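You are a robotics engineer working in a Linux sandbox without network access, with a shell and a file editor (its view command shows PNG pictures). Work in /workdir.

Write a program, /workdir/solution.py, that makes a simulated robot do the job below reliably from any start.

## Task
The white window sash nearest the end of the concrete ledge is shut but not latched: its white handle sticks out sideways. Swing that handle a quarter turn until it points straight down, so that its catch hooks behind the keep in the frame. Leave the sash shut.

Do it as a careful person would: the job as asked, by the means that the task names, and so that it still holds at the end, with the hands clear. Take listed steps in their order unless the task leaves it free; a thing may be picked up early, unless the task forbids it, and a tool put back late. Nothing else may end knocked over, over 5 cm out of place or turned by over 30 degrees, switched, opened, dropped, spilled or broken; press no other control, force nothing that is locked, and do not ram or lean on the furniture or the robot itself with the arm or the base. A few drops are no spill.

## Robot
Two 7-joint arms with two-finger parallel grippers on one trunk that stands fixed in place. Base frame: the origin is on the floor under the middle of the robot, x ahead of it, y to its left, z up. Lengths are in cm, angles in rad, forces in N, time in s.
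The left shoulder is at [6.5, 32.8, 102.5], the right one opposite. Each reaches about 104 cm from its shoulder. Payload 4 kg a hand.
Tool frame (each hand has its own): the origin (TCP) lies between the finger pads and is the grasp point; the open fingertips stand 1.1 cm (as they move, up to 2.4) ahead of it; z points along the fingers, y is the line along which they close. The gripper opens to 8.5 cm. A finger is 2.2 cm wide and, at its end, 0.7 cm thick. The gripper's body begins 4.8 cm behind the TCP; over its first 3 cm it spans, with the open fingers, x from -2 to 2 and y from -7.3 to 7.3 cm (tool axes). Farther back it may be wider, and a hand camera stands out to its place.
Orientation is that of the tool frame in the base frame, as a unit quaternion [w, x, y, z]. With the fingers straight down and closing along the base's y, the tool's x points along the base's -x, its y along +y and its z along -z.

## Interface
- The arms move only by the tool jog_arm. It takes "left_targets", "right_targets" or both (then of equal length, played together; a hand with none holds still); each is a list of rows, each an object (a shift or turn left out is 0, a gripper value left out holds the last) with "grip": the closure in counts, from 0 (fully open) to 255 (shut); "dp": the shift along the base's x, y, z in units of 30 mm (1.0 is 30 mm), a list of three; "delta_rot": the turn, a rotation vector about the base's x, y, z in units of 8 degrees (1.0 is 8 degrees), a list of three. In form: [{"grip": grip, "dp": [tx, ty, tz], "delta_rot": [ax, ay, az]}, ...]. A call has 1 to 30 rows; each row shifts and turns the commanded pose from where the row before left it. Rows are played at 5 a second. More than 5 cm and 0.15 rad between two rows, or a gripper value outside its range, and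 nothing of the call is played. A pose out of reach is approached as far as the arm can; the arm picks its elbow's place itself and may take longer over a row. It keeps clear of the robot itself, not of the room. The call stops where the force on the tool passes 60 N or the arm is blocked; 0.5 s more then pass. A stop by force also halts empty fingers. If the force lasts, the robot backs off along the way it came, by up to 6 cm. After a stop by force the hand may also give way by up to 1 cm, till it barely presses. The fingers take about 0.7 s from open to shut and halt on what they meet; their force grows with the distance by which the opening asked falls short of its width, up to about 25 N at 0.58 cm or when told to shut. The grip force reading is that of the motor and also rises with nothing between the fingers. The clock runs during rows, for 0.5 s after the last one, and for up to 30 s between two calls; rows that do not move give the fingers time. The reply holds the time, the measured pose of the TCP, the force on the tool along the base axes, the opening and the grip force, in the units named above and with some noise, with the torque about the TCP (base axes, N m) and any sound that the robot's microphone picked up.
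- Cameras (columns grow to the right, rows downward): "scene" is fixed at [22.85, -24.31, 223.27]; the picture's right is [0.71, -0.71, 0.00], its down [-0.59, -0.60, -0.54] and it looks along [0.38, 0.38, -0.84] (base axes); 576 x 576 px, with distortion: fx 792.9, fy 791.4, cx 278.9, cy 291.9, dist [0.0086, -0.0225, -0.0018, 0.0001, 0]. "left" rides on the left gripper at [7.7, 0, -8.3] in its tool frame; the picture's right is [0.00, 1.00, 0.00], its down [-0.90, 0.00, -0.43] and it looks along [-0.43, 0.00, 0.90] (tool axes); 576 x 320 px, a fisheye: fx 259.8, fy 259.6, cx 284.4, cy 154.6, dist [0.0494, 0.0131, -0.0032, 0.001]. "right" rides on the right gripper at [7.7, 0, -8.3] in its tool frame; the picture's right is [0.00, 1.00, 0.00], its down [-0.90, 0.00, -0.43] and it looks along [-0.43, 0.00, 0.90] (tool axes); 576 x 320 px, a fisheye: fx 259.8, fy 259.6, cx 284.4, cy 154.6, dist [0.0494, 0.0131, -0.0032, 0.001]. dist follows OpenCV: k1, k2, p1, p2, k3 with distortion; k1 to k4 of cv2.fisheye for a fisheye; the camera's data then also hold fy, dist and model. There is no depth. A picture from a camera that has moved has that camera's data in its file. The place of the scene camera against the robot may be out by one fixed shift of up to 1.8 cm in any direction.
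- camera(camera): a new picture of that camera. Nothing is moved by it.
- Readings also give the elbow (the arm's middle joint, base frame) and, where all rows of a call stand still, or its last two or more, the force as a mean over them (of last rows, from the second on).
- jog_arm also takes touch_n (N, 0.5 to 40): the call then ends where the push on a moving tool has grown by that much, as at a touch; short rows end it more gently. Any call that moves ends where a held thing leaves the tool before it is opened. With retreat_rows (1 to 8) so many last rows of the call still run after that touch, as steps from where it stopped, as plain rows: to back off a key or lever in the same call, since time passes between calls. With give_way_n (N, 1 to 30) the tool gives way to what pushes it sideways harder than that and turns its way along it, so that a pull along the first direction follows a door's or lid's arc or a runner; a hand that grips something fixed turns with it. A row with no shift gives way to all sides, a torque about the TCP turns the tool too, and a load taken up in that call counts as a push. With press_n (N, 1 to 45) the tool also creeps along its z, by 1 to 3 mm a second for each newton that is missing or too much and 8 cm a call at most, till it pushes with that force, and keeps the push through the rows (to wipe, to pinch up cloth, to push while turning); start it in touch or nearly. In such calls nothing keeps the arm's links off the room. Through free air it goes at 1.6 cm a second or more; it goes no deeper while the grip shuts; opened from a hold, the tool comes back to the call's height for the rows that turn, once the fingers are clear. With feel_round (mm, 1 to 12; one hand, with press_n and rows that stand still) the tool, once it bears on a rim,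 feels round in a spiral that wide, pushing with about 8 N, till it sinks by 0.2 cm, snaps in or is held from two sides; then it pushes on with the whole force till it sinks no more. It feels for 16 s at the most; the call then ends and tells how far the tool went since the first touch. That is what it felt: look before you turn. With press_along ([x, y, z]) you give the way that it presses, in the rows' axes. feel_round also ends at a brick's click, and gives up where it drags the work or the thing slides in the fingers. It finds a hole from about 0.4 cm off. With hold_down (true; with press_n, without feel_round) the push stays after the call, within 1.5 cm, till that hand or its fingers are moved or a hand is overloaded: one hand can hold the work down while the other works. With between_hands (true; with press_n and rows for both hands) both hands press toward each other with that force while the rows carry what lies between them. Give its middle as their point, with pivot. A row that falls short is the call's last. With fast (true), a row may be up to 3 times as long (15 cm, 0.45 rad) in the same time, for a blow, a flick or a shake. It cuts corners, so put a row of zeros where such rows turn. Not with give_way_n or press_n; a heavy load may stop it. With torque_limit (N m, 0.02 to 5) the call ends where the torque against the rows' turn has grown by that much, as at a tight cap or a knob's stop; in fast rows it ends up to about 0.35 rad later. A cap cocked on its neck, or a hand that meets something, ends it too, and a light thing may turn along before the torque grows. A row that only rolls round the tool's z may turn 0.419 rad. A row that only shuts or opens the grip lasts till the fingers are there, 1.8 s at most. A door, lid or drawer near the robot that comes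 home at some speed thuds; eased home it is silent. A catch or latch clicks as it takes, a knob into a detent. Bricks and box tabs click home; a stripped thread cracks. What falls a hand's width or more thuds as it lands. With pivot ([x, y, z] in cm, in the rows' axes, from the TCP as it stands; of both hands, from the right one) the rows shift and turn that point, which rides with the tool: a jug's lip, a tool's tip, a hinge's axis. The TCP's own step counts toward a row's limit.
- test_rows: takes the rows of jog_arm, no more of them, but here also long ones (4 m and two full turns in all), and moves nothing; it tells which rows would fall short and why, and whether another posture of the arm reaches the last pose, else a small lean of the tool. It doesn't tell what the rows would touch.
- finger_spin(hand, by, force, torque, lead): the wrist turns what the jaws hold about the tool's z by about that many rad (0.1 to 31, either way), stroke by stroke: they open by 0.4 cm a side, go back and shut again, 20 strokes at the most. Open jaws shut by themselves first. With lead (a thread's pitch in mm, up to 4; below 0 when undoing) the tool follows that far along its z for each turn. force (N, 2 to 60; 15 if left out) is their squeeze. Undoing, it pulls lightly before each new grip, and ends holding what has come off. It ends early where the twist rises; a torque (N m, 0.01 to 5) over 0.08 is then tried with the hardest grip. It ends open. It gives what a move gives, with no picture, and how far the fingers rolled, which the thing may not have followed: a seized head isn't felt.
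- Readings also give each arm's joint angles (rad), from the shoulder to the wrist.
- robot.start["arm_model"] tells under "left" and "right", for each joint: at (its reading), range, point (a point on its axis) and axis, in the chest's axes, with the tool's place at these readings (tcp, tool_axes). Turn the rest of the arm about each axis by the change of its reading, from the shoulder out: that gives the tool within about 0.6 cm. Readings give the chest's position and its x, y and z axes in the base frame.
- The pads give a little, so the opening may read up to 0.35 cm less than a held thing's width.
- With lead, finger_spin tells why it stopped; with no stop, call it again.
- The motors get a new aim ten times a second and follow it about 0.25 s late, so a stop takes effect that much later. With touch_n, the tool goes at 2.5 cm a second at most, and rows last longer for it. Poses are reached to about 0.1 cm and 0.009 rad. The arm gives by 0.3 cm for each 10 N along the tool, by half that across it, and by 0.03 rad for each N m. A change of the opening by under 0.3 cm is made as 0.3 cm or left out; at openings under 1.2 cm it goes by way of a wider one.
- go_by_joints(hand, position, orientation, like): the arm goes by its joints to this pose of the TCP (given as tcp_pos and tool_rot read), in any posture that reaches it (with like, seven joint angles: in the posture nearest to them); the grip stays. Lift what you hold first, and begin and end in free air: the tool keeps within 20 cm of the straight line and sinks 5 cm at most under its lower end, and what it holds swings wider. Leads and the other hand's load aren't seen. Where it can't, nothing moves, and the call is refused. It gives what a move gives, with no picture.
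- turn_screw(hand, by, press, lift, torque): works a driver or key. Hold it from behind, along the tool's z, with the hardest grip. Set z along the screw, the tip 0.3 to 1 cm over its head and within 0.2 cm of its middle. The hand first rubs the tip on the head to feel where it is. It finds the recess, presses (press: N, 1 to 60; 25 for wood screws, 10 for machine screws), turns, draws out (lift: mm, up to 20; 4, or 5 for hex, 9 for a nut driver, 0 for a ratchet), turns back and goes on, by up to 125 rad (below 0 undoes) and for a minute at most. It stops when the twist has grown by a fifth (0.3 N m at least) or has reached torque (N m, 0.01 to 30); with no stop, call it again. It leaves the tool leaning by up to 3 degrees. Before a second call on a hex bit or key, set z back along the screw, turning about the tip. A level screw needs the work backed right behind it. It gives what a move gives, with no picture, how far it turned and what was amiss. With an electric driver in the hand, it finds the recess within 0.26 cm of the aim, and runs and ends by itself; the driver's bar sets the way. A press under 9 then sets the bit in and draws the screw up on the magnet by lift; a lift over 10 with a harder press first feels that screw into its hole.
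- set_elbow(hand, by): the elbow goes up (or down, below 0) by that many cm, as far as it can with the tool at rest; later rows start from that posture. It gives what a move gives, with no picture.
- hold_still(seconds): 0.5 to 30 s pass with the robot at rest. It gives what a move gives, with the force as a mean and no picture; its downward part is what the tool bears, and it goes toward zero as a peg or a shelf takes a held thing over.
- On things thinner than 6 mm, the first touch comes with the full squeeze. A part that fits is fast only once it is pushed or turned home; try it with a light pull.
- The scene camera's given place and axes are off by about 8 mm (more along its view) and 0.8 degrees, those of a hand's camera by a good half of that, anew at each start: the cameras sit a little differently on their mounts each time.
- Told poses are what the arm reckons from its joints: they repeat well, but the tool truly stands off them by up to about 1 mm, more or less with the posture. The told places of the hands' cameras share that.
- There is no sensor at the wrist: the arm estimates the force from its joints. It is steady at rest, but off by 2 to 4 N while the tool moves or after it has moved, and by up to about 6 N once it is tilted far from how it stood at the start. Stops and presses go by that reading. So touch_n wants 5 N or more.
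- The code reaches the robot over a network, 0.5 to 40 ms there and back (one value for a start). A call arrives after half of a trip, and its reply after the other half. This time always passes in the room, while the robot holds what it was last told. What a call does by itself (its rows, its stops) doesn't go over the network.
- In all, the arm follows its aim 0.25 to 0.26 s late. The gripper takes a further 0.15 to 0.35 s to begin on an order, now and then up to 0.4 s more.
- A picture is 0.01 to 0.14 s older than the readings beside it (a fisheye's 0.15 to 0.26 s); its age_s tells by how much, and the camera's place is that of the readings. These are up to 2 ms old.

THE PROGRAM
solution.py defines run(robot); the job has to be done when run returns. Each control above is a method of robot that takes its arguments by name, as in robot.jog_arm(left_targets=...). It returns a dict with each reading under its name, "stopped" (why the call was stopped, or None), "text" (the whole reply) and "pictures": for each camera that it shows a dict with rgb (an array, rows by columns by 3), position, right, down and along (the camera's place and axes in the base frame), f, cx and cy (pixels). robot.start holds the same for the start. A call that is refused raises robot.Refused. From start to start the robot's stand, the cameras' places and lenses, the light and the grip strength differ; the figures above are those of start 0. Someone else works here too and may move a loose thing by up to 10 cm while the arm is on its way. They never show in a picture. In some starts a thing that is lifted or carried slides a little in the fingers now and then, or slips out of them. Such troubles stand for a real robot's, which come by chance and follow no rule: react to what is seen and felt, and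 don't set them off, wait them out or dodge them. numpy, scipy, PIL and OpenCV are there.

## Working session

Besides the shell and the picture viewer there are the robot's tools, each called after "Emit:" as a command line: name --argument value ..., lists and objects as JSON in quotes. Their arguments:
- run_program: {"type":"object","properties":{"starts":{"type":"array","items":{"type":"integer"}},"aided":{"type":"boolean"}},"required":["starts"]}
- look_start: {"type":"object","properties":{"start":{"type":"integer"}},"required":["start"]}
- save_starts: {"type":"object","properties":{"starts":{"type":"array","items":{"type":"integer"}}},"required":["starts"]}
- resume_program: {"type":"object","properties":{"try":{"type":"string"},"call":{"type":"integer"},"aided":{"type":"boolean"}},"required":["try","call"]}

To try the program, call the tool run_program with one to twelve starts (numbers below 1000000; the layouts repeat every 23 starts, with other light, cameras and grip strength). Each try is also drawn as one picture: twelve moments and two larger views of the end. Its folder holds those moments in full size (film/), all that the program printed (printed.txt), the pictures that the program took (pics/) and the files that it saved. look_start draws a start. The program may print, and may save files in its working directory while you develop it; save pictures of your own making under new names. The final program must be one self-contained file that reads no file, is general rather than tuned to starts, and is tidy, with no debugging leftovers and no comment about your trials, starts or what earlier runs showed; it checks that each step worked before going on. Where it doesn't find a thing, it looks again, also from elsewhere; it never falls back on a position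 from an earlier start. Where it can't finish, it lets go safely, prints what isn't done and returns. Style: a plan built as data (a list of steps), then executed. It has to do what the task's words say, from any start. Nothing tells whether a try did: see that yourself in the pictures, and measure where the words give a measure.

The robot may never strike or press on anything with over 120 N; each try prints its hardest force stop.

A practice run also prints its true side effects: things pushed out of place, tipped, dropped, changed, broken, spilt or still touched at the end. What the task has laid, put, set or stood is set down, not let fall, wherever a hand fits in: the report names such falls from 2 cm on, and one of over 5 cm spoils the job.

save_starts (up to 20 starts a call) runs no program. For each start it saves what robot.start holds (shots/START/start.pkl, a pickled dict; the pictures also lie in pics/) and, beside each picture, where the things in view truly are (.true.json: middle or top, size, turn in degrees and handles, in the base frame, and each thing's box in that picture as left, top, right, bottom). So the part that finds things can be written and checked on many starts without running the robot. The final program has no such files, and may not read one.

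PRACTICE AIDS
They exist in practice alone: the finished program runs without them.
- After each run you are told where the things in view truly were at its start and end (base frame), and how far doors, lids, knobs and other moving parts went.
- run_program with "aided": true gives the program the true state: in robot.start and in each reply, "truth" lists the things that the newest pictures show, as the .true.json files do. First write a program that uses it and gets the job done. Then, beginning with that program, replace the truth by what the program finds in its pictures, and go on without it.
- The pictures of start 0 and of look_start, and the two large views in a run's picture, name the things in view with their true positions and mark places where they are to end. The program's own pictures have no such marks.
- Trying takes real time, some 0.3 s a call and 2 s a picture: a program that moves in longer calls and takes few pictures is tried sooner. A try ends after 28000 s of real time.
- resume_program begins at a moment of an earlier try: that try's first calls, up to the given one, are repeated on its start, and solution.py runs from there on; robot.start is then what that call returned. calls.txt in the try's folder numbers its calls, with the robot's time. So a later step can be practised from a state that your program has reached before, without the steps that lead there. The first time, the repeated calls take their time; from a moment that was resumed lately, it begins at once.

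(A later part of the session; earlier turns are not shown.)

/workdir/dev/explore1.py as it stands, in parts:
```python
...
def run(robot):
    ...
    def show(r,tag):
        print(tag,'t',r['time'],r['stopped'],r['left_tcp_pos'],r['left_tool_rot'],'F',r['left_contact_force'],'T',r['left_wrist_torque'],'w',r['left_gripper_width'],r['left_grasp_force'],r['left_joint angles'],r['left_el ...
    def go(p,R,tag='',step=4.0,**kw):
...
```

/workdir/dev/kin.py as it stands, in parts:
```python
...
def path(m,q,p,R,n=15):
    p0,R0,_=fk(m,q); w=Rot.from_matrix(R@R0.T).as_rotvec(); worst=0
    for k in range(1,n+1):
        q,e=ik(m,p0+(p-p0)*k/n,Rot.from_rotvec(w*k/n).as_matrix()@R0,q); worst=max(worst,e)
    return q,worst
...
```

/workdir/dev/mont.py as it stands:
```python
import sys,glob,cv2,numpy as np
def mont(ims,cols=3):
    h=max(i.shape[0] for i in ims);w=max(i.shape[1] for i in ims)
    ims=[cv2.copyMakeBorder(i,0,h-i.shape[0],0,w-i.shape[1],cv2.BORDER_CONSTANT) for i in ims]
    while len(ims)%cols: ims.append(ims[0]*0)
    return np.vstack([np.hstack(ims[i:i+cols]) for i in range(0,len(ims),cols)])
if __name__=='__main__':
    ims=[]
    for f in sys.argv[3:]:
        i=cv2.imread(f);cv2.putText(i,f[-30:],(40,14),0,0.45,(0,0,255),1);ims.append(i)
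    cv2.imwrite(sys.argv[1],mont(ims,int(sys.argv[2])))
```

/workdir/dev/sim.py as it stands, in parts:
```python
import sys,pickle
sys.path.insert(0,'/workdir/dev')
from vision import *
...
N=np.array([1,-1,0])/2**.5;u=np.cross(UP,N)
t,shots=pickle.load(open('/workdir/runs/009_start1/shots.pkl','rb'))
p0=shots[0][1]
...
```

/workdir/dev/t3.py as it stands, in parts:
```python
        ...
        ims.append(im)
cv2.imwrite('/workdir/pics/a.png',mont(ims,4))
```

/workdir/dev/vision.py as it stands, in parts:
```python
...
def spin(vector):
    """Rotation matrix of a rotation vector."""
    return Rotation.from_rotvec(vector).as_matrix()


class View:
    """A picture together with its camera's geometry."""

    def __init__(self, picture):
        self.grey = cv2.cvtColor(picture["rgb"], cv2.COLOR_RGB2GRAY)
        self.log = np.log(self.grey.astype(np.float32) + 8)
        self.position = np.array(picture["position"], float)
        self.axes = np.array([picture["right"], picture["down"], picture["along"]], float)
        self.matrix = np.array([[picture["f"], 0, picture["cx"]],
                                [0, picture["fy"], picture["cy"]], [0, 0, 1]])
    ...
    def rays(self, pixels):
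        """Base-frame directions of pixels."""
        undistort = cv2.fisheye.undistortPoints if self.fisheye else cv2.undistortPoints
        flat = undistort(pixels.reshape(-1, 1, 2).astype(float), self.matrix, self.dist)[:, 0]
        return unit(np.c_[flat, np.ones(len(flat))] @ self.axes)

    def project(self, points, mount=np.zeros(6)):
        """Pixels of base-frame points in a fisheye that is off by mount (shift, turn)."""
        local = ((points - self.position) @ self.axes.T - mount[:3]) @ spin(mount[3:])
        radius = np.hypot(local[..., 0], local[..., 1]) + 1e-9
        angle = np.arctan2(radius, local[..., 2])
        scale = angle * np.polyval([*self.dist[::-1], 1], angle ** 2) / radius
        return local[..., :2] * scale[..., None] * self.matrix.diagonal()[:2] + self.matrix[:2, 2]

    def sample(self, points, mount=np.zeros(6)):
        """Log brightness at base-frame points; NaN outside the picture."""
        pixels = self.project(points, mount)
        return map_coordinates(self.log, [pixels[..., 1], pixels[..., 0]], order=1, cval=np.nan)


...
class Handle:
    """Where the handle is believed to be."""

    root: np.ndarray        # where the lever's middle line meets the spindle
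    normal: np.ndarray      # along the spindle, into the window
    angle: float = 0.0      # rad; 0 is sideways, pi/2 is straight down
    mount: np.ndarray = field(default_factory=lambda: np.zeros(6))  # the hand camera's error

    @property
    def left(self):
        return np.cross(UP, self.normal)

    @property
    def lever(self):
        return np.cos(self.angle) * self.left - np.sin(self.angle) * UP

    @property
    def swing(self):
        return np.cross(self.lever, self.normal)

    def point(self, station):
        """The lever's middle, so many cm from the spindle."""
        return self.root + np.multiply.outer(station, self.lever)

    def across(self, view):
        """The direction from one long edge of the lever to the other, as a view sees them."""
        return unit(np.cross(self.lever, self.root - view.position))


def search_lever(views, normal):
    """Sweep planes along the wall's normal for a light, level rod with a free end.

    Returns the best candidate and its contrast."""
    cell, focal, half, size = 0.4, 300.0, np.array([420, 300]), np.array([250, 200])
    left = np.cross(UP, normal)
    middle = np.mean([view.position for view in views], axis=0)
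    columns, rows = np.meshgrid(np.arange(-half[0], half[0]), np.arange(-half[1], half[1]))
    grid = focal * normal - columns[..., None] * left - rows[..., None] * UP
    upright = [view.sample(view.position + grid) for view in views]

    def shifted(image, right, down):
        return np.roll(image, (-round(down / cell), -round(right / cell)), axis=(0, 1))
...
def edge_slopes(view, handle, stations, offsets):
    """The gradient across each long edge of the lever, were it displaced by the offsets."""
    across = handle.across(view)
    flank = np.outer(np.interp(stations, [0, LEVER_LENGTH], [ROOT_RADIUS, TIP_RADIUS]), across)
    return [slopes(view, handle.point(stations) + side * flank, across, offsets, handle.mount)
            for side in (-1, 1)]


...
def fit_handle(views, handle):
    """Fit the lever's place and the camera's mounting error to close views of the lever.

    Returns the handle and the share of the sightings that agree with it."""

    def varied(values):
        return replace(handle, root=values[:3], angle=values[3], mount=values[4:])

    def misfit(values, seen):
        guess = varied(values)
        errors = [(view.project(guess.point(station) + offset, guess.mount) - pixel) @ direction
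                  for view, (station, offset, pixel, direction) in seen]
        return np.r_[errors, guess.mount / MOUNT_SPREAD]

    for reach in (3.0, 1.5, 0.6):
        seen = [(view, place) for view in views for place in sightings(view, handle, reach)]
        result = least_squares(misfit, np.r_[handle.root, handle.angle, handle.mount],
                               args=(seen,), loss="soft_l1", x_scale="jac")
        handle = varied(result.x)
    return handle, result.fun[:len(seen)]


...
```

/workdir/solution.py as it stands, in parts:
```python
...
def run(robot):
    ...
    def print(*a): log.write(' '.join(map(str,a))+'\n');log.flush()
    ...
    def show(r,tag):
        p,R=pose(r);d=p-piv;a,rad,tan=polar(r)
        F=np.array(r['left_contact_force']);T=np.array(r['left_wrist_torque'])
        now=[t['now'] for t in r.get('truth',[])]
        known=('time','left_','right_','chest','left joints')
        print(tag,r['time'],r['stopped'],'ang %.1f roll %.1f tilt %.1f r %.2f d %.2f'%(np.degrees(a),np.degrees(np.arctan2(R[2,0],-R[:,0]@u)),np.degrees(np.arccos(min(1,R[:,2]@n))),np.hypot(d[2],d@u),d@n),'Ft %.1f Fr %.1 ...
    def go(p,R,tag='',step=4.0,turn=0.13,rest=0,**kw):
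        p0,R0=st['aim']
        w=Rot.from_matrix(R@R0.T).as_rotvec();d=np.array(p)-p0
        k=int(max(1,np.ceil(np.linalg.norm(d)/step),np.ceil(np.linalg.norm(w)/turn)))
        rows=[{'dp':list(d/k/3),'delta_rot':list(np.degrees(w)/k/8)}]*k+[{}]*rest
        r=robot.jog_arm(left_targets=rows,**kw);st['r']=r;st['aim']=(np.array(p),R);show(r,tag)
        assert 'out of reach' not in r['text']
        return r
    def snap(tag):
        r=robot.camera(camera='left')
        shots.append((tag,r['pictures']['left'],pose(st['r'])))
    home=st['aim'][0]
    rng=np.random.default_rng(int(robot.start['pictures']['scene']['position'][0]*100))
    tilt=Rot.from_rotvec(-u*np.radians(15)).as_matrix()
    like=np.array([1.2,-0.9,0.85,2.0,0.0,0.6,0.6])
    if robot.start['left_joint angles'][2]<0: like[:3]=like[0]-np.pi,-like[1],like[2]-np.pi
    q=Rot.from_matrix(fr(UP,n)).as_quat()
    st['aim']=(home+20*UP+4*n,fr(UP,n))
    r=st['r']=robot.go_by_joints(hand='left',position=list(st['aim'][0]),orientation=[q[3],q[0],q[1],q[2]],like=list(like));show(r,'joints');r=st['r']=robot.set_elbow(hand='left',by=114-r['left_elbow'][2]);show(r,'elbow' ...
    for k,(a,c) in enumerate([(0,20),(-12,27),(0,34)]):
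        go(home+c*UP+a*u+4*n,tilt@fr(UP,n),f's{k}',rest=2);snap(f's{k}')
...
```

```bash
cd /workdir && cat > dev/final.py <<'EOF'
"""Latch a window sash: find its sideways handle, grip it and swing it straight down.

The left hand does the work and its camera does the seeing; the right arm stays still.
Lengths are in cm and forces in N. Angles are in rad, except in the tables of stands.
"""
from dataclasses import dataclass, field, replace

import cv2
import numpy as np
from scipy.ndimage import gaussian_filter1d, map_coordinates
from scipy.optimize import least_squares
from scipy.spatial.transform import Rotation

UP = np.array([0.0, 0.0, 1.0])
DEGREE = np.pi / 180
DOWN = 90 * DEGREE

# The lever is a tapered rod that stands off the sash on a spindle.
LEVER_LENGTH = 12.0
ROOT_RADIUS, TIP_RADIUS = 0.95, 0.76
OVER_GLASS = 5.0                # from here to its tip the sideways lever lies before the pane
GRIP_STATION = 9.5              # where it is held, from the spindle
GRIP_WIDTHS = (1.0, 2.6)        # openings that mean it is between the pads

# Seeing.
EDGE_BLUR = 0.05
MOUNT_SPREAD = np.array([0.3, 0.3, 0.4, 0.007, 0.007, 0.007])  # camera's shift and turn on its mount
LEAST_CONTRAST = 0.11           # of the lever against the pane, in log brightness
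MOST_MISFIT = 2.5               # pixels
LEAST_CLARITY = 1.7             # of the lever's outline against other edges around the spindle
MOST_SLANT = 3 * DEGREE         # off straight down
MOST_AJAR = 0.8

# Moving.
POSTURE = np.array([1.2, -0.9, 0.85, 2.0, 0.0, 0.6, 0.6])  # leaves the wrist room for the swing
ELBOW_DROP = 19.0               # below the tool
STAND_OFF = 11.0                # from the lever, for looking and before gripping
TOUCH = 12.0                    # ends a move through free air
PRESS = 0.25                    # aim beyond the held lever, which keeps the sash against its frame
STROKES = (2.5 * DEGREE, 10 * DEGREE)
MOST_PUSH = 48.0

# Sets of places to search from: (left, up) from the hand's place at the start.
LOOKOUTS = [[(0, 20), (-12, 27), (0, 34)],
            [(8, 36), (-6, 44), (-6, 30)],
            [(-16, 20), (-26, 28), (-16, 36)]]
# Stands before the spindle: (roll, dip in degrees; left, up). None is below the sideways lever,
# whose underside can be as dark as the pane. Rolls and dips bring out the camera's mounting error.
MEASURING_STANDS = [(90, -15, 4, 1), (90, 15, 12, 0), (0, 20, 9.5, 2), (0, 0, 9.5, 4)]
CHECKING_STANDS = [(90, 0, 0, -3), (90, 0, -7, -3), (90, 0, 8, -3)]
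# One entry for each attempt: (left, up) by which its stands are moved.
ATTEMPTS = [(0, 0), (-1.5, 2), (1.5, 1), (0, 3)]


class Setback(Exception):
    """A step did not have its effect."""


def require(condition, trouble):
    if not condition:
        raise Setback(trouble)


# ---------------------------------------------------------------- geometry

def unit(vectors):
    return vectors / np.linalg.norm(vectors, axis=-1, keepdims=True)


def spin(vector):
    """Rotation matrix of a rotation vector."""
    return Rotation.from_rotvec(vector).as_matrix()


def facing(normal, roll, dip=0.0):
    """Tool axes that point at the window and close across a lever whose angle is roll."""
    left = np.cross(UP, normal)
    return spin(dip * left) @ spin(-roll * normal) @ np.c_[-left, np.cross(left, normal), normal]


@dataclass(frozen=True)
class Handle:
    """Where the handle is believed to be."""

    root: np.ndarray        # where the lever's middle line meets the spindle
    normal: np.ndarray      # along the spindle, into the window
    angle: float = 0.0      # 0 is sideways, over the pane
    mount: np.ndarray = field(default_factory=lambda: np.zeros(6))  # the hand camera's error

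    @property
    def left(self):
        return np.cross(UP, self.normal)

    @property
    def lever(self):
        return np.cos(self.angle) * self.left - np.sin(self.angle) * UP

    @property
    def swing(self):
        return np.cross(self.lever, self.normal)

    def point(self, station):
        """The lever's middle, so far from the spindle."""
        return self.root + np.multiply.outer(station, self.lever)

    def through(self, point):
        """This handle with its lever turned toward a point."""
        offset = point - self.root
        return replace(self, angle=np.arctan2(-offset @ UP, offset @ self.left))

    def across(self, view):
        """The direction from one long edge of the lever to the other, as a view sees them."""
        return unit(np.cross(self.lever, self.root - view.position))


# ---------------------------------------------------------------- seeing

class View:
    """A picture together with its camera's geometry."""

    def __init__(self, picture):
        self.grey = cv2.cvtColor(picture["rgb"], cv2.COLOR_RGB2GRAY)
        self.log = np.log(self.grey.astype(np.float32) + 8)
        self.position = np.array(picture["position"], float)
        self.axes = np.array([picture["right"], picture["down"], picture["along"]], float)
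        self.matrix = np.array([[picture["f"], 0, picture["cx"]],
                                [0, picture["fy"], picture["cy"]], [0, 0, 1]])
        self.dist = np.array(picture["dist"], float)
        self.fisheye = picture["model"] == "fisheye"

    def rays(self, pixels):
        """Base-frame directions of pixels."""
        undistort = cv2.fisheye.undistortPoints if self.fisheye else cv2.undistortPoints
        flat = undistort(pixels.reshape(-1, 1, 2).astype(float), self.matrix, self.dist)[:, 0]
        return unit(np.c_[flat, np.ones(len(flat))] @ self.axes)

    def project(self, points, mount):
        """Pixels of base-frame points in a fisheye that is off by mount (shift, turn)."""
        local = ((points - self.position) @ self.axes.T - mount[:3]) @ spin(mount[3:])
        radius = np.hypot(local[..., 0], local[..., 1]) + 1e-9
        angle = np.arctan2(radius, local[..., 2])
        scale = angle * np.polyval([*self.dist[::-1], 1], angle ** 2) / radius
        return local[..., :2] * scale[..., None] * self.matrix.diagonal()[:2] + self.matrix[:2, 2]

    def sample(self, points, mount):
        """Log brightness at base-frame points; NaN outside the picture."""
        pixels = self.project(points, mount)
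        return map_coordinates(self.log, [pixels[..., 1], pixels[..., 0]], order=1, cval=np.nan)

    def slopes(self, points, direction, offsets, mount):
        """Brightness gradient at each offset along a direction, as a mean over the points."""
        profile = self.sample(points[:, None] + np.outer(offsets, direction), mount).mean(axis=0)
        step = offsets[1] - offsets[0]
        return np.nan_to_num(gaussian_filter1d(profile, EDGE_BLUR / step, order=1) / step)


def wall_normal(views):
    """The level direction, away from the robot, that is square to most level lines in view."""
    planes, lengths = [np.empty((0, 3))], [np.empty(0)]
    for view in views:
        lines = cv2.createLineSegmentDetector().detect(view.grey)[0]
        if lines is not None:
            starts, ends = lines[:, 0, :2], lines[:, 0, 2:]
            planes.append(unit(np.cross(view.rays(starts), view.rays(ends))))
            lengths.append(np.linalg.norm(ends - starts, axis=1))
    planes, lengths = np.concatenate(planes), np.concatenate(lengths)
    telling = (lengths > 25) & (np.abs(planes[:, 2]) > 0.05)
    require(telling.any(), "no lines of the window are in view")
    planes, lengths = planes[telling], lengths[telling]
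    bearings = np.arange(-90, 90, 0.1) * DEGREE
    normals = np.c_[np.cos(bearings), np.sin(bearings), np.zeros_like(bearings)]
    misfit = np.cross(UP, normals) @ planes.T / (0.01 + 0.6 / lengths)
    return normals[np.argmax(np.exp(-0.5 * misfit ** 2) @ lengths)]


def search_lever(views, normal):
    """Sweep planes along the wall's normal for a light, level rod with a free end.

    Returns the handle that all views agree on best, and its contrast.
    """
    cell, cells = 0.4, np.array([250, 200])
    focal, half = 300.0, np.array([420, 300])
    left = np.cross(UP, normal)
    columns, rows = np.meshgrid(np.arange(-half[0], half[0]), np.arange(-half[1], half[1]))
    rays = focal * normal - columns[..., None] * left - rows[..., None] * UP
    square_on = [view.sample(view.position + rays, np.zeros(6)) for view in views]

    def at(image, right, down):
        return np.roll(image, (-round(down / cell), -round(right / cell)), axis=(0, 1))

    def tip_contrast(view, image, centre):
        offset = centre - view.position
        zoom = focal / (offset @ normal)
        corner = half - zoom * (np.array([offset @ left, offset @ UP]) + cell * cells / 2)
        plane = cv2.warpAffine(image, np.c_[zoom * cell * np.eye(2), corner], cells.tolist(),
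                               flags=cv2.INTER_LINEAR | cv2.WARP_INVERSE_MAP, borderValue=np.nan)
        plane = cv2.sepFilter2D(plane, -1, np.ones(5) / 5, np.ones(3) / 3)
        rod = plane - np.maximum(at(plane, 0, -1.6), at(plane, 0, 1.6))
        parts = [at(rod, inward, 0) for inward in (1.2, 3.2, 5.2, 7.2)]
        parts.append(at(plane, 1.2, 0) - at(plane, -1.2, 0))
        return (np.min(parts, axis=0) + np.mean(parts, axis=0)) / 2

    middle = np.mean([view.position for view in views], axis=0)
    candidates = []
    for depth in np.arange(25.0, 90.0):
        centre = middle + depth * normal
        seen = [tip_contrast(view, image, centre) for view, image in zip(views, square_on)]
        contrast = np.nan_to_num(np.min(seen, axis=0) + np.mean(seen, axis=0)) / 2
        row, column = np.unravel_index(np.argmax(contrast), contrast.shape)
        right, down = cell * (np.array([column, row]) - cells / 2)
        root = centre - (right + LEVER_LENGTH) * left - down * UP
        candidates.append((Handle(root, normal), contrast[row, column]))
    return max(candidates, key=lambda candidate: candidate[1])


def edge_slopes(view, handle, stations, offsets):
    """The gradient across each long edge of the lever, were it displaced by the offsets."""
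    across = handle.across(view)
    flank = np.outer(np.interp(stations, [0, LEVER_LENGTH], [ROOT_RADIUS, TIP_RADIUS]), across)
    return [view.slopes(handle.point(stations) + side * flank, across, offsets, handle.mount)
            for side in (-1, 1)]


def sightings(view, handle, reach):
    """Stretches and the tip of the sideways lever, sought within reach of where they should be.

    Each is (station, offset from the lever's middle, pixel, the picture direction it fixes).
    """
    offsets = np.arange(-reach, reach, 0.02)
    across = handle.across(view)

    def sighting(station, offset, direction, shift):
        point = handle.point(station) + offset + shift * direction
        pixel, beside = view.project(np.array([point, point + 0.1 * direction]), handle.mount)
        return station, offset, pixel, unit(beside - pixel)

    found, shifts = [], []
    for stations in np.linspace(OVER_GLASS, LEVER_LENGTH - 0.8, 48).reshape(4, -1):
        rising, falling = edge_slopes(view, handle, stations, offsets)
        shifts.append(offsets[np.argmax(np.maximum(rising, 0) * np.maximum(-falling, 0))])
        found.append(sighting(stations.mean(), np.zeros(3), across, shifts[-1]))

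    # The outline ends at that side of the tip's rim which seems to stand out farthest.
    tip = handle.point(LEVER_LENGTH)
    rim = TIP_RADIUS * np.cross(across, handle.lever)
    rim *= -np.sign(rim @ (tip - view.position)) * np.sign(handle.lever @ (tip - view.position))
    end = tip + rim + np.outer(np.median(shifts) + np.linspace(-0.2, 0.2, 5), across)
    shift = offsets[np.argmin(view.slopes(end, handle.lever, offsets, handle.mount))]
    return found + [sighting(LEVER_LENGTH, rim, handle.lever, shift)]


def fit_handle(views, handle):
    """Fit the lever's place and the camera's mounting error to close views of the lever.

    Returns the handle and the misfit that all but the worst few sightings stay under.
    """
    def varied(values):
        return replace(handle, root=values[:3], angle=values[3], mount=values[4:])

    def misfits(values, seen):
        guess = varied(values)
        errors = [(view.project(guess.point(station) + offset, guess.mount) - pixel) @ direction
                  for view, (station, offset, pixel, direction) in seen]
        return np.r_[errors, guess.mount / MOUNT_SPREAD]

    for reach in (3.0, 1.5, 0.6):
        seen = [(view, found) for view in views for found in sightings(view, handle, reach)]
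        result = least_squares(misfits, np.r_[handle.root, handle.angle, handle.mount],
                               args=(seen,), loss="soft_l1", x_scale="jac")
        handle = varied(result.x)
    return handle, np.percentile(np.abs(result.fun), 92)


def read_lever(views, handle):
    """Find the lever's outline around a measured spindle.

    Returns its angle, how far it has come toward the room, and how clearly it stands out.
    """
    stations = np.linspace(2.0, LEVER_LENGTH - 0.8, 30)
    offsets = np.arange(-2.5, 2.5, 0.04)
    ajar, aside = (grid.ravel() for grid in np.meshgrid(np.arange(-1.0, 4.0, 0.05),
                                                        np.arange(-0.4, 0.41, 0.05)))
    candidates = []
    for angle in np.arange(-10, 100, 0.5) * DEGREE:
        guess = replace(handle, angle=angle)
        moves = np.outer(aside, guess.swing) - np.outer(ajar, guess.normal)
        strength = np.zeros(len(moves))
        for view in views:
            edges = gaussian_filter1d(np.abs(edge_slopes(view, guess, stations, offsets)), 1.5)
            strength += np.interp(moves @ guess.across(view), offsets, edges.prod(axis=0) ** 0.25)
        candidates.append((strength.max(), angle, ajar[np.argmax(strength)]))
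    strength, angle, gap = max(candidates)
    return angle, gap, strength / (np.median([candidate[0] for candidate in candidates]) + 1e-9)


# ---------------------------------------------------------------- moving

class Arm:
    """The left arm: its last readings and the pose that it was last told to take."""

    def __init__(self, robot):
        self.robot = robot
        self.note(robot.start)

    def note(self, reading, aim=None):
        """Take in a reply; without an aim, the arm is taken to aim at where it is."""
        self.position = np.array(reading["left_tcp_pos"])
        self.rotation = Rotation.from_quat(np.roll(reading["left_tool_rot"], -1)).as_matrix()
        self.force = np.array(reading["left_contact_force"])
        self.width = reading["left_gripper_width"]
        self.joints = np.array(reading["left_joint angles"])
        self.elbow = np.array(reading["left_elbow"])
        self.aim = aim or (self.position, self.rotation)

    @staticmethod
    def rows(start, goal, least=1):
        """Equal rows that lead from one pose to another."""
        shift = goal[0] - start[0]
        turn = Rotation.from_matrix(goal[1] @ start[1].T).as_rotvec()
        count = int(np.ceil(max(least, np.linalg.norm(shift) / 4, np.linalg.norm(turn) / 0.13)))
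        return count * [{"dp": (shift / count / 3).tolist(),
                         "delta_rot": (turn / count / (8 * DEGREE)).tolist()}]

    def reaches(self, poses):
        """Whether the tool can pass through these poses from where it is."""
        rows = [row for leg in zip([self.aim, *poses], poses) for row in self.rows(*leg)]
        return "fall short" not in self.robot.test_rows(left_targets=rows[:30])["text"]

    def jog(self, position, rotation, least_rows=1, **limits):
        """Move the aim straight to a pose and let the arm come to rest."""
        rows = self.rows(self.aim, (position, rotation), least_rows) + 2 * [{}]
        reply = self.robot.jog_arm(left_targets=rows, **limits)
        trouble = reply["stopped"] or ("out of reach" in reply["text"] and "out of reach")
        self.note(reply, None if trouble else (position, rotation))
        require(not trouble, f"the move ended early ({trouble})")

    def travel(self, position, rotation):
        """Go through free air, stopping at any touch."""
        self.jog(position, rotation, touch_n=TOUCH)
        require(np.linalg.norm(self.position - position) < 1.0, "the hand did not arrive")

    def take_posture(self, position, rotation):
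        """Go to a pose by the joints and end with the elbow low and the wrist bent."""
        like = POSTURE.copy()
        if self.joints[2] < 0:      # the same posture, with the shoulder wound the other way
            like[:3] = like[0] - np.pi, -like[1], like[2] - np.pi
        orientation = np.roll(Rotation.from_matrix(rotation).as_quat(), 1)
        self.note(self.robot.go_by_joints(hand="left", position=position.tolist(),
                                          orientation=orientation.tolist(), like=like.tolist()))
        require(np.linalg.norm(self.position - position) < 1.0, "the hand did not arrive")
        lift = float(position[2] - ELBOW_DROP - self.elbow[2])
        if abs(lift) > 2:
            self.note(self.robot.set_elbow(hand="left", by=lift))

    def grip(self, closure):
        self.note(self.robot.jog_arm(left_targets=[{"grip": closure}]), self.aim)

    def look_from(self, position, rotation):
        self.travel(position, rotation)
        return View(self.robot.camera(camera="left")["pictures"]["left"])


# ---------------------------------------------------------------- the job

class Job:
    """The steps of the job and what they have learnt so far."""

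    def __init__(self, robot):
        self.arm = Arm(robot)
        self.start_views = [View(picture) for picture in robot.start["pictures"].values()]
        self.home = self.arm.position
        self.attempt = 0
        self.normal = None
        self.handle = None
        self.measured = False
        self.near_window = False
        self.at_lever = False

    def plan(self):
        """The steps of one attempt, as (what it is for, action)."""
        if self.measured:
            locate = [("see how the lever stands", self.look_at_lever)]
        else:
            locate = [("find the sideways handle", self.find_handle),
                      ("measure the handle", self.measure_handle)]
        return [("turn the hand toward the window", self.face_window),
                *locate,
                ("grip the lever", self.grip_lever),
                ("swing the lever down", self.swing_lever),
                ("let go of the lever", self.let_go),
                ("confirm that the sash is latched", self.check_latched),
                ("withdraw the hand", self.withdraw)]

    def lookout(self, left, up):
        return self.home + 4 * self.normal + left * np.cross(UP, self.normal) + up * UP

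    def rest_pose(self):
        return self.lookout(*LOOKOUTS[0][0]), facing(self.normal, DOWN)

    def look_from_stands(self, stands):
        handle, views = self.handle, []
        self.near_window = True
        for roll, dip, *place in stands:
            left, up = np.add(place, ATTEMPTS[self.attempt])
            offset = spin(dip * DEGREE * handle.left) @ (up * UP - STAND_OFF * handle.normal)
            views.append(self.arm.look_from(handle.root + left * handle.left + offset,
                                            facing(handle.normal, roll * DEGREE, dip * DEGREE)))
        return views

    def face_window(self):
        require(not self.near_window, "the hand is too near the window to change its posture")
        self.normal = wall_normal(self.start_views)
        self.arm.take_posture(*self.rest_pose())

    def find_handle(self):
        for index in np.roll(range(len(LOOKOUTS)), -self.attempt):
            views = [self.arm.look_from(self.lookout(*place), facing(self.normal, DOWN, -15 * DEGREE))
                     for place in LOOKOUTS[index]]
            self.handle, contrast = search_lever(views, wall_normal(self.start_views + views))
            if contrast > LEAST_CONTRAST:
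                return
        raise Setback("no lever shows against the panes")

    def measure_handle(self):
        handle, misfit = fit_handle(self.look_from_stands(MEASURING_STANDS), self.handle)
        require(misfit < MOST_MISFIT and np.linalg.norm(handle.root - self.handle.root) < 5,
                "the close views do not agree on the lever")
        self.handle, self.measured = handle, True

    def look_at_lever(self):
        angle, ajar, clarity = read_lever(self.look_from_stands(CHECKING_STANDS), self.handle)
        require(clarity > LEAST_CLARITY, "the lever's outline is not clear")
        require(ajar < MOST_AJAR, f"the sash stands {ajar:.1f} cm ajar")
        self.handle = replace(self.handle, angle=angle)

    def grip_lever(self):
        """Take the lever from the front, with one finger on each side of its swing."""
        arm, handle = self.arm, self.handle
        arc = [(replace(handle, angle=angle).point(GRIP_STATION), facing(handle.normal, angle))
               for angle in np.linspace(handle.angle, DOWN, 7)]
        position, rotation = arc[0]
        arm.travel(position - STAND_OFF * handle.normal, rotation)
        require(arm.reaches(arc), "the arm cannot follow the lever's arc")
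        self.at_lever = True
        arm.travel(position, rotation)
        arm.grip(255)
        self.check_hold()

    def check_hold(self):
        require(GRIP_WIDTHS[0] < self.arm.width < GRIP_WIDTHS[1], "the fingers do not hold the lever")

    def swing_lever(self):
        """Lead the lever round in strokes that grow gentler, until it bears on its stop."""
        arm, stalls = self.arm, 0
        for _ in range(50):
            before = self.handle.through(arm.position)
            stroke = STROKES[0] if stalls else np.clip((DOWN - before.angle) / 2, *STROKES)
            goal = replace(before, angle=before.angle + stroke)
            # The arm is springy: keep the lead that it has taken up against the lever's friction.
            lead = (arm.aim[0] - arm.position) @ before.swing
            depth = min((arm.position - before.root) @ before.normal, 0.5) + PRESS
            arm.jog(goal.point(GRIP_STATION) + lead * goal.swing + depth * goal.normal,
                    facing(goal.normal, min(goal.angle, DOWN)), least_rows=4)

            after = self.handle = before.through(arm.position)
            self.check_hold()
            require((after.root - arm.position) @ after.normal < MOST_AJAR, "the sash comes open")
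            require(after.angle < DOWN + 8 * DEGREE, "the lever met no stop")
            stalls = stalls + 1 if after.angle - before.angle < 0.3 * stroke else 0
            # The farther from straight down it sticks, the harder it is tried.
            if stalls >= 2 + max(0, int((DOWN - after.angle) / DEGREE)):
                return
            require(-arm.force @ after.swing < MOST_PUSH, "the lever is stuck")
        raise Setback("the lever does not come round")

    def let_go(self):
        """Ease off the push, open the fingers and draw them straight back from the lever."""
        arm = self.arm
        if self.at_lever:
            arm.jog(arm.position + 0.05 * (arm.aim[0] - arm.position), arm.rotation, least_rows=5)
            arm.grip(0)
            require(arm.width > 7, "the fingers did not open")
            gap = (self.handle.root - arm.position) @ self.handle.normal
            arm.travel(arm.position - (STAND_OFF - gap) * self.handle.normal, arm.rotation)
            self.at_lever = False

    def check_latched(self):
        self.look_at_lever()
        slant = abs(DOWN - self.handle.angle)
        require(slant < MOST_SLANT, f"the lever is {slant / DEGREE:.0f} degrees off straight down")

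    def withdraw(self):
        if self.near_window:
            self.arm.travel(*self.rest_pose())
            self.near_window = False

    def get_clear(self):
        self.let_go()
        self.withdraw()


def carry_out(robot, steps):
    """Run steps in order; returns the purposes of those left undone."""
    for index, (purpose, action) in enumerate(steps):
        try:
            action()
        except (Setback, robot.Refused) as trouble:
            print(f"Could not {purpose}: {trouble}")
            return [purpose for purpose, _ in steps[index:]]
    return []


def run(robot):
    job = Job(robot)
    for job.attempt in range(len(ATTEMPTS)):
        undone = carry_out(robot, job.plan())
        if not undone:
            print("Done: the handle points straight down and the sash is shut.")
            return
        if carry_out(robot, [("get the hand clear", job.get_clear)]):
            break
    print("Not done: " + "; ".join(undone) + ".")
EOF
cat > dev/tail.py <<'EOF'


# ======================= development logging (not part of the final program)
import pickle as _pickle, time as _time
_run = run
def run(robot):
    np.set_printoptions(precision=2, suppress=True, linewidth=200)
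    log = open('log.txt', 'w')
    def L(*a): log.write(' '.join(map(str, a)) + '\n'); log.flush()
    t = (robot.start.get('truth') or [None])[0]
    N = np.array([1, -1, 0]) / 2 ** .5; U = np.cross(UP, N)
    def err(h): return np.array([U, N, UP]) @ (h.root - (np.array(t['pivot']) - 4.3 * N)) if t else h.root
    shots = []
    G = globals()
    vi = View.__init__
    def vinit(self, p): vi(self, p); shots.append(p)
    View.__init__ = vinit
    nt = Arm.note
    def note(self, r, aim=None):
        nt(self, r, aim)
        d = np.array([U, N, UP]) @ (self.position - np.array(t['pivot'])) if t else self.position
        known = ('time', 'left_', 'right_', 'chest', 'left joints')
        L(r['time'], r.get('stopped'), d, 'F', np.array([U, N, UP]) @ self.force, 'w', self.width, [x['now'] for x in r.get('truth', [])][:1],
          np.round(self.joints, 1), np.round(self.elbow), [l for l in r.get('text', '').split('\n') if not l.startswith(known)] if r['time'] else '')
    Arm.note = note
    def wrap(name, show):
        f = G[name]
        def g(*a):
            t0 = _time.process_time(); r = f(*a); L('##', name, show(r), '%.1fs' % (_time.process_time() - t0)); return r
        G[name] = g
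    wrap('search_lever', lambda r: (err(r[0]), 'contrast %.3f' % r[1], 'az %.2f' % (np.degrees(np.arctan2(r[0].normal[1], r[0].normal[0])) + 45)))
    wrap('fit_handle', lambda r: (err(r[0]), 'ang %.1f misfit %.2f' % (np.degrees(r[0].angle), r[1]), r[0].mount[:3], np.degrees(r[0].mount[3:])))
    wrap('read_lever', lambda r: 'ang %.1f ajar %.2f clarity %.2f' % (np.degrees(r[0]), r[1], r[2]))
    try:
        if 'EXTRA' in G: G['EXTRA'](robot, L)
        _run(robot)
    finally:
        _pickle.dump((t, shots), open('shots.pkl', 'wb'))
EOF
cat dev/final.py dev/tail.py > solution.py && python -c "import solution"
```

```text
(no output)
```

Emit:
run_program --starts '[43]' --aided true

```text
start 43: the program ran to its end; ended at 125 s after 45 calls; force stops 0; side effects: none; picture: runs/013_start43/film.png
truly, at the start (base frame, cm): left window handle middle [74.7, -0.1, 138.8], turned to 90.0 degrees (shut 0.0, open 90.0)
truly, at the end (base frame, cm): left window handle middle [71.7, -3.1, 134.7], turned to 0.0 degrees (shut 0.0, open 90.0)
truly, parts that move: left window handle turns from 0 (shut) to 90 (open) degrees: 90 at the start, -0 to 90 on the way, 0 at the end; right window handle turns from 0 (shut) to 90 (open) degrees: 0 at the start, 0 to 0 on the way, 0 at the end; left window sash turns from 0 (shut) to 80 (open) degrees: 0 at the start, 0 to 0 on the way, 0 at the end
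Done: the handle points straight down and the sash is shut.
```

```bash
cd /workdir && cut -c1-220 runs/013_start43/log.txt
```

```text
0.0 None [  1.61 -53.66 -25.88] F [0. 0. 0.] w 8.51 [90.0] [ 1.9 -0.6  1.2  1.6  0.5  1.7  2.4] [ 14.  54. 138.] 
5.6 None [  1.7  -49.71  -5.88] F [2.4  0.71 0.1 ] w 8.51 [90.0] [ 0.7 -0.7  1.   2.1 -1.1  0.9  1.7] [-13.  50. 136.] []
10.4 None [  1.64 -49.62  -5.92] F [ 2.76 -0.07 -0.3 ] w 8.51 [90.0] [ 1.4 -1.3  0.6  2.1  0.8  0.6 -0.1] [  2.  73. 115.] []
12.0 None [  1.68 -49.71  -5.85] F [ 2.47  1.34 -0.8 ] w 8.51 [90.0] [ 1.4 -1.3  0.8  2.3  1.1  0.1 -0.3] [ -1.  73. 113.] []
18.5 None [-10.32 -49.5    1.1 ] F [ 3.04  0.35 -0.6 ] w 8.51 [90.0] [ 1.  -1.   0.4  2.3  0.9 -0.  -0.5] [-12.  64. 124.] []
25.0 None [  1.7  -49.68   8.1 ] F [ 1.7   0.42 -0.5 ] w 8.51 [90.0] [ 1.5 -1.2  0.5  1.9  0.9  0.4 -0.3] [  4.  71. 120.] []
## search_lever (array([ 0.59, -1.41,  0.7 ]), 'contrast 0.195', 'az 0.60') 0.3s
40.1 None [  4.5  -16.65  -1.19] F [3.11 0.42 0.1 ] w 8.51 [90.0] [ 2.2 -0.6  1.7  1.8  0.7 -0.5 -0.1] [ 21.  50. 138.] []
44.8 None [ 12.58 -16.5    3.62] F [3.04 0.92 0.1 ] w 8.51 [90.0] [ 2.4 -0.8  1.3  1.   0.8  0.9  0.2] [ 29.  51. 132.] []
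48.3 None [ 10.1  -15.48   6.37] F [ 2.55 -0.14 -0.6 ] w 8.51 [90.0] [ 2.7 -0.8  1.1  0.8  1.   1.2  1.7] [ 33.  46. 133.] []
50.1 None [ 10.08 -16.82   4.75] F [ 2.69 -0.14 -0.1 ] w 8.51 [90.0] [ 2.4 -1.   1.   1.4  1.3  0.6  1.4] [ 32.  56. 126.] []
## fit_handle (array([ 0.21,  0.04, -0.7 ]), 'ang -3.9 misfit 1.85', array([-0.06,  0.29,  0.26]), array([-0.11,  0.01,  1.25])) 0.3s
53.3 None [  9.62 -15.37  -0.01] F [ 2.62 -0.07  0.  ] w 8.51 [90.0] [ 2.4 -1.   1.1  1.5  1.4  0.4  1.3] [ 31.  57. 126.] []
58.7 None [ 9.77 -4.33 -0.03] F [ 2.69 -0.85 -0.1 ] w 8.51 [90.0] [ 2.7 -1.   1.3  1.2  1.4  0.5  1.4] [ 38.  48. 125.] []
60.4 None [ 9.77 -4.35  0.  ] F [ 3.54 -0.28  1.3 ] w 1.76 [90.0] [ 2.7 -1.   1.3  1.2  1.4  0.5  1.4] [ 38.  48. 125.] []
62.1 None [ 9.66 -4.33 -0.77] F [ 2.9  -1.77 11.2 ] w 1.63 [85.6] [ 2.7 -1.   1.3  1.2  1.4  0.4  1.2] [ 38.  49. 125.] []
63.8 None [ 9.52 -4.32 -1.89] F [ 7.07  1.13 19.1 ] w 1.68 [78.9] [ 2.6 -1.   1.4  1.3  1.5  0.3  1. ] [ 38.  49. 125.] []
65.6 None [ 9.16 -4.33 -3.32] F [ 9.05  1.27 20.3 ] w 1.73 [70.1] [ 2.6 -1.   1.4  1.3  1.5  0.3  0.8] [ 37.  49. 126.] []
67.3 None [ 8.45 -4.33 -4.84] F [10.68 -0.07 21.5 ] w 1.76 [60.2] [ 2.6 -1.   1.5  1.4  1.7  0.2  0.4] [ 36.  50. 127.] []
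69.0 None [ 7.49 -4.32 -6.22] F [11.03  0.85 20.7 ] w 1.73 [50.4] [ 2.6 -1.   1.4  1.4  1.9  0.3  0.1] [ 37.  50. 125.] []
70.7 None [ 6.4  -4.33 -7.33] F [11.95  0.21 19.  ] w 1.68 [41.1] [ 2.6 -1.1  1.3  1.5  2.   0.4 -0.1] [ 39.  50. 122.] []
72.4 None [ 5.15 -4.32 -8.25] F [13.65  0.92 17.3 ] w 1.68 [31.9] [ 2.7 -1.2  1.2  1.5  2.1  0.5 -0.3] [ 41.  50. 119.] []
74.2 None [ 3.71 -4.31 -8.98] F [16.76  0.07 16.4 ] w 1.68 [22.6] [ 2.7 -1.2  1.2  1.5  2.2  0.6 -0.5] [ 42.  49. 117.] []
75.9 None [ 2.18 -4.31 -9.48] F [15.77 -2.19 11.8 ] w 1.63 [13.0] [ 2.7 -1.3  1.1  1.6  2.2  0.7 -0.6] [ 43.  48. 115.] []
77.6 None [ 1.16 -4.31 -9.67] F [16.48 -1.34  9.  ] w 1.63 [6.9] [ 2.8 -1.3  1.1  1.6  2.3  0.7 -0.8] [ 44.  47. 115.] []
79.3 None [ 0.7  -4.32 -9.71] F [15.13 -1.41  9.2 ] w 1.63 [4.1] [ 2.8 -1.3  1.1  1.6  2.3  0.8 -0.8] [ 44.  46. 114.] []
81.0 None [ 0.28 -4.3  -9.74] F [15.84 -5.09  6.8 ] w 1.68 [1.7] [ 2.8 -1.3  1.1  1.6  2.3  0.8 -0.8] [ 44.  46. 114.] []
82.8 None [ 0.08 -4.31 -9.74] F [17.89 -3.75  7.8 ] w 1.63 [0.4] [ 2.8 -1.3  1.1  1.6  2.3  0.8 -0.9] [ 45.  46. 114.] []
84.5 None [ 0.01 -4.3  -9.74] F [21.92 -3.25  7.7 ] w 1.63 [-0.0] [ 2.8 -1.3  1.1  1.6  2.3  0.8 -0.9] [ 44.  46. 114.] []
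86.2 None [ 0.01 -4.29 -9.73] F [24.96 -2.33  8.4 ] w 1.63 [-0.0] [ 2.8 -1.3  1.1  1.6  2.3  0.8 -0.9] [ 44.  46. 114.] []
88.1 None [ 0.01 -4.3  -9.73] F [ 4.81 -1.41  0.8 ] w 1.63 [-0.0] [ 2.8 -1.3  1.1  1.6  2.3  0.8 -0.9] [ 44.  46. 114.] []
89.8 None [-0.06 -4.14 -9.67] F [ 3.18 -0.21 -1.3 ] w 8.48 [0.0] [ 2.8 -1.3  1.1  1.6  2.3  0.8 -0.9] [ 45.  46. 114.] []
95.1 None [ -0.16 -15.16  -9.61] F [ 3.04  1.2  -0.4 ] w 8.48 [0.0] [ 2.6 -1.3  0.9  1.9  2.2  0.9 -1. ] [ 41.  54. 114.] []
98.4 None [  0.15 -15.17  -3.63] F [ 1.91 -0.49 -1.5 ] w 8.48 [0.0] [ 2.6 -1.2  0.9  1.7  2.   0.9 -0.8] [ 39.  53. 118.] []
102.2 None [ -6.87 -15.08  -3.64] F [ 3.75 -0.35 -0.7 ] w 8.48 [0.0] [ 2.7 -1.1  0.9  1.8  2.1  1.  -1. ] [ 40.  50. 121.] []
109.1 None [  8.15 -15.31  -3.65] F [ 2.47 -0.35 -0.5 ] w 8.48 [0.0] [ 2.5 -1.3  0.9  1.6  1.8  0.8 -0.5] [ 38.  56. 116.] []
## read_lever ang 89.0 ajar 0.40 clarity 4.33 0.6s
124.6 None [  1.68 -49.58  -5.81] F [ 3.46  0.49 -0.7 ] w 8.48 [0.0] [ 1.8 -1.4  0.3  2.1  1.2  1.  -0.5] [ 17.  73. 109.] []
```

View /workdir/runs/013_start43/film.png

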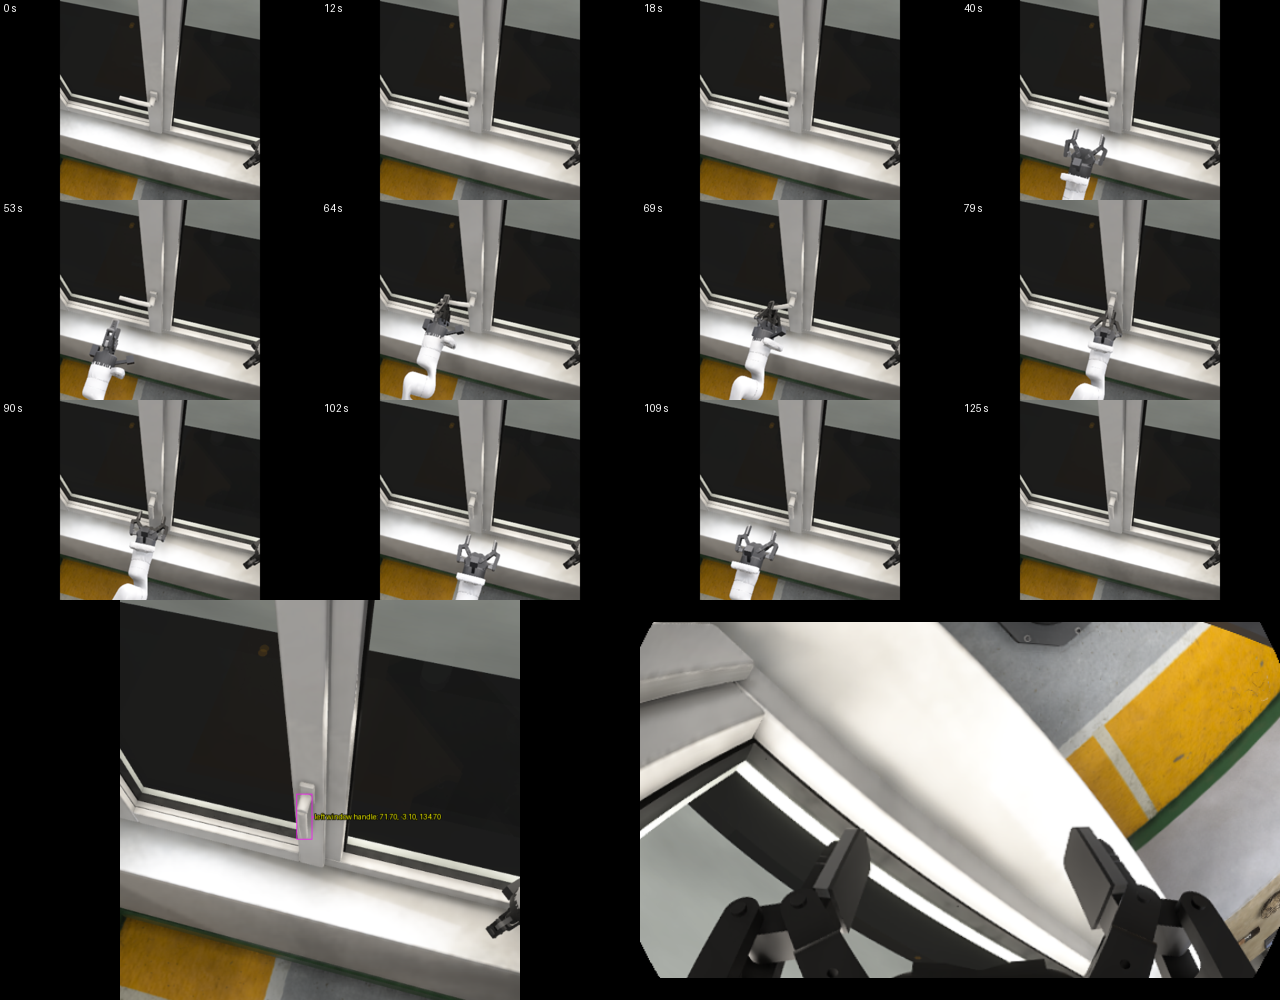

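```bash
cd /workdir && cat > dev/t4.py <<'EOF'
import sys,glob,pickle,time
sys.path.insert(0,'/workdir/dev')
from final import *
from mont import mont
N=np.array([1,-1,0])/2**.5;u=np.cross(UP,N)
ims=[]
for d in sys.argv[1:]:
    t,shots=pickle.load(open(d+'/shots.pkl','rb'))
    V=[View(p) for p in shots]
    h0,_=search_lever(V[3:6],wall_normal(V[:6]))
    h,m=fit_handle(V[6:10],h0)
    for v,p in zip(V[6:10],shots[6:10]):
        s=np.arange(14.5,-2,-0.04);o=np.arange(-2.5,2.5,0.04)
        px=v.project(h.point(s)[None]+o[:,None,None]*h.across(v),h.mount).astype(np.float32)
        im=cv2.remap(p['rgb'],px[...,0],px[...,1],cv2.INTER_CUBIC)[...,::-1].copy()
        cv2.putText(im,d[-4:],(2,12),0,0.4,(0,0,255))
        for st,off,pix,dr in sightings(v,h,0.6):
            r,c=np.unravel_index(np.argmin(np.linalg.norm(px-pix,axis=-1)),px.shape[:2])
            if st<12:
                for k in (-1,1): cv2.circle(im,(int(c),int(r+k*np.interp(st,[0,12],[ROOT_RADIUS,TIP_RADIUS])/0.04)),1,(0,0,255),-1)
            else: cv2.circle(im,(int(c),int(r)),1,(0,0,255),-1)
        ims.append(im)
cv2.imwrite('/workdir/pics/a.png',mont(ims,4) if len(ims)>4 else cv2.resize(mont(ims,2),None,fx=2,fy=2))
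cv2.imwrite('/workdir/pics/b.png',mont([p['rgb'][...,::-1] for p in shots[6:10]],2))
EOF
python dev/t4.py runs/013_start43
```

```text
(no output)
```

View /workdir/pics/a.png

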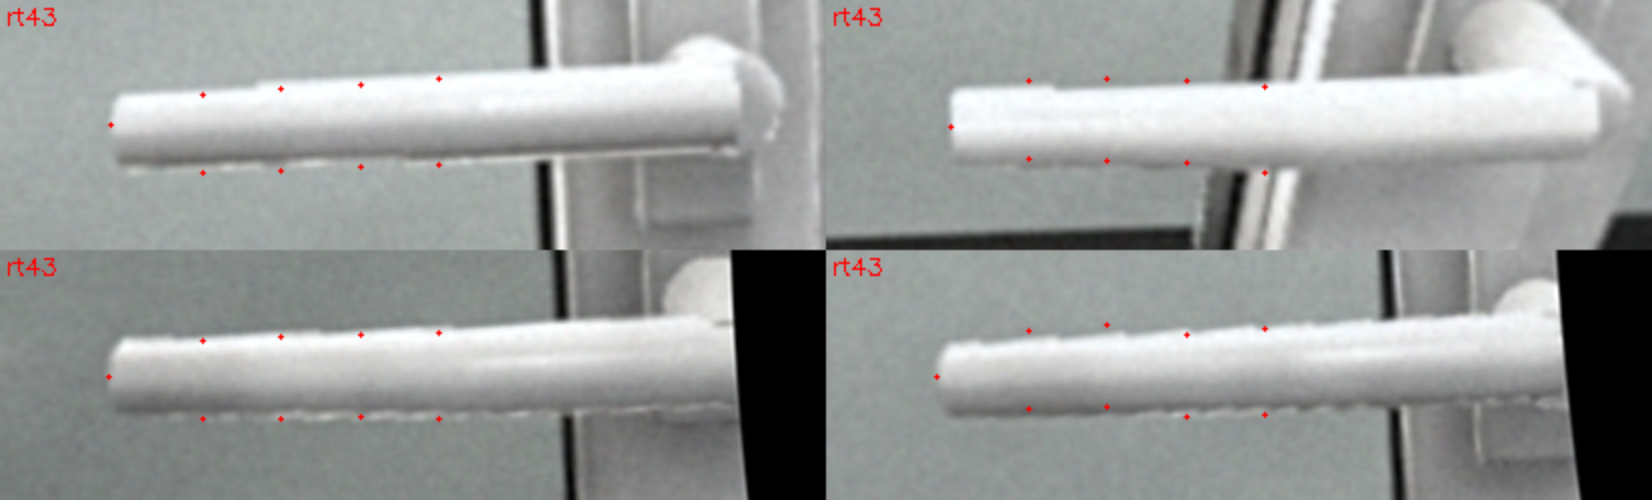

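View /workdir/pics/b.png

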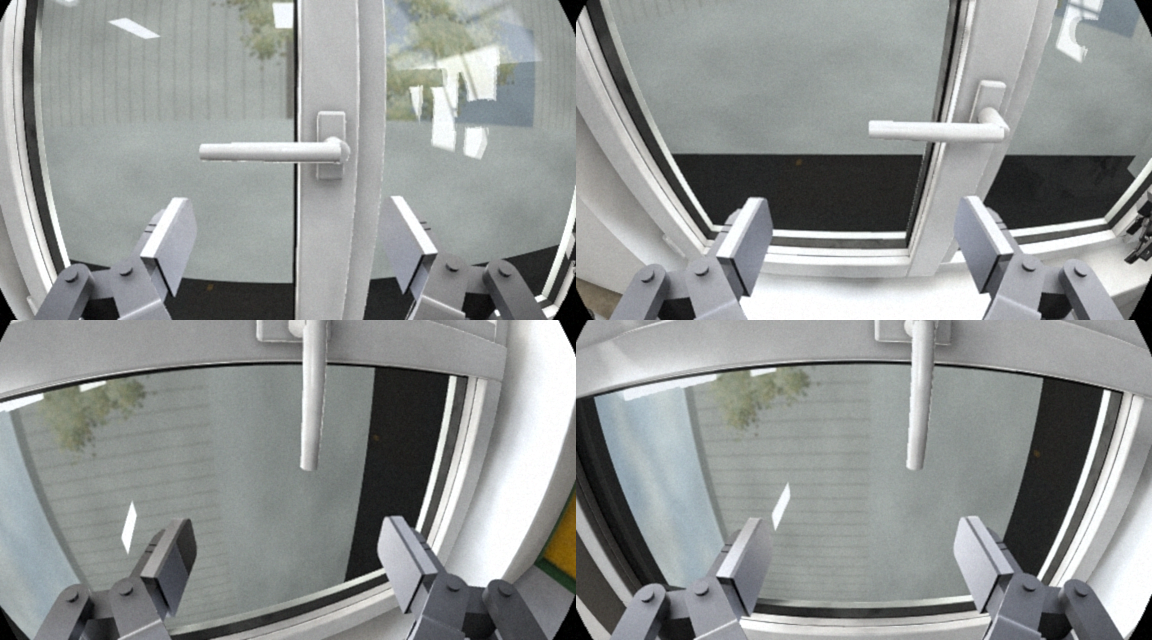

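```bash
cd /workdir && cat > dev/t5.py <<'EOF'
import sys,glob,pickle,time
sys.path.insert(0,'/workdir/dev')
from final import *
np.set_printoptions(precision=2,suppress=True,linewidth=200)
N=np.array([1,-1,0])/2**.5;u=np.cross(UP,N)
R={}
for d in sorted(glob.glob('/workdir/runs/009*')+glob.glob('/workdir/runs/012*')):
    t,shots=pickle.load(open(d+'/shots.pkl','rb'))
    h=Handle(np.array(t['pivot'])-4.3*N,N)
    for tag,p,_ in shots:
        if tag[0]!='c':continue
        v=View(p);o=np.arange(-2,2,0.01);a=h.across(v);row=[]
        for s in (4.5,6.5,8.5,10.5):
            g=v.slopes(h.point(np.linspace(s-.8,s+.8,20)),a,o,h.mount)
            top=o[np.argmax(g*(o<0))];bot=o[np.argmin(g*(o>top+1.1)*(o<top+2.1))]
            row+=[top,bot-top]
        R.setdefault(tag,[]).append(row)
for k,v in R.items():
    v=np.array(v);print(k,'top',np.median(v[:,::2],0),v[:,::2].mean(0),'width',np.median(v[:,1::2],0),'sd',v[:,1::2].std(0))
print(a)
EOF
python dev/t5.py
```

```text
c0 top [-0.95 -0.95 -0.92 -0.92] [-0.93 -0.93 -0.92 -0.92] width [1.55 1.82 1.64 1.1 ] sd [0.3  0.04 0.27 0.23]
c1 top [-0.97 -0.92 -0.92 -0.92] [-0.94 -0.92 -0.91 -0.91] width [1.86 1.79 1.68 1.61] sd [0.06 0.06 0.3  0.25]
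c2 top [-0.82 -0.82 -0.82 -0.81] [-0.92 -0.91 -0.9  -0.89] width [1.78 1.72 1.62 1.59] sd [0.14 0.26 0.15 0.17]
c3 top [-0.94 -0.91 -0.72 -0.81] [-0.95 -0.91 -0.72 -0.81] width [1.79 1.73 1.68 1.61] sd [0.15 0.15 0.06 0.04]
[ 0.15 -0.15 -0.98]
```

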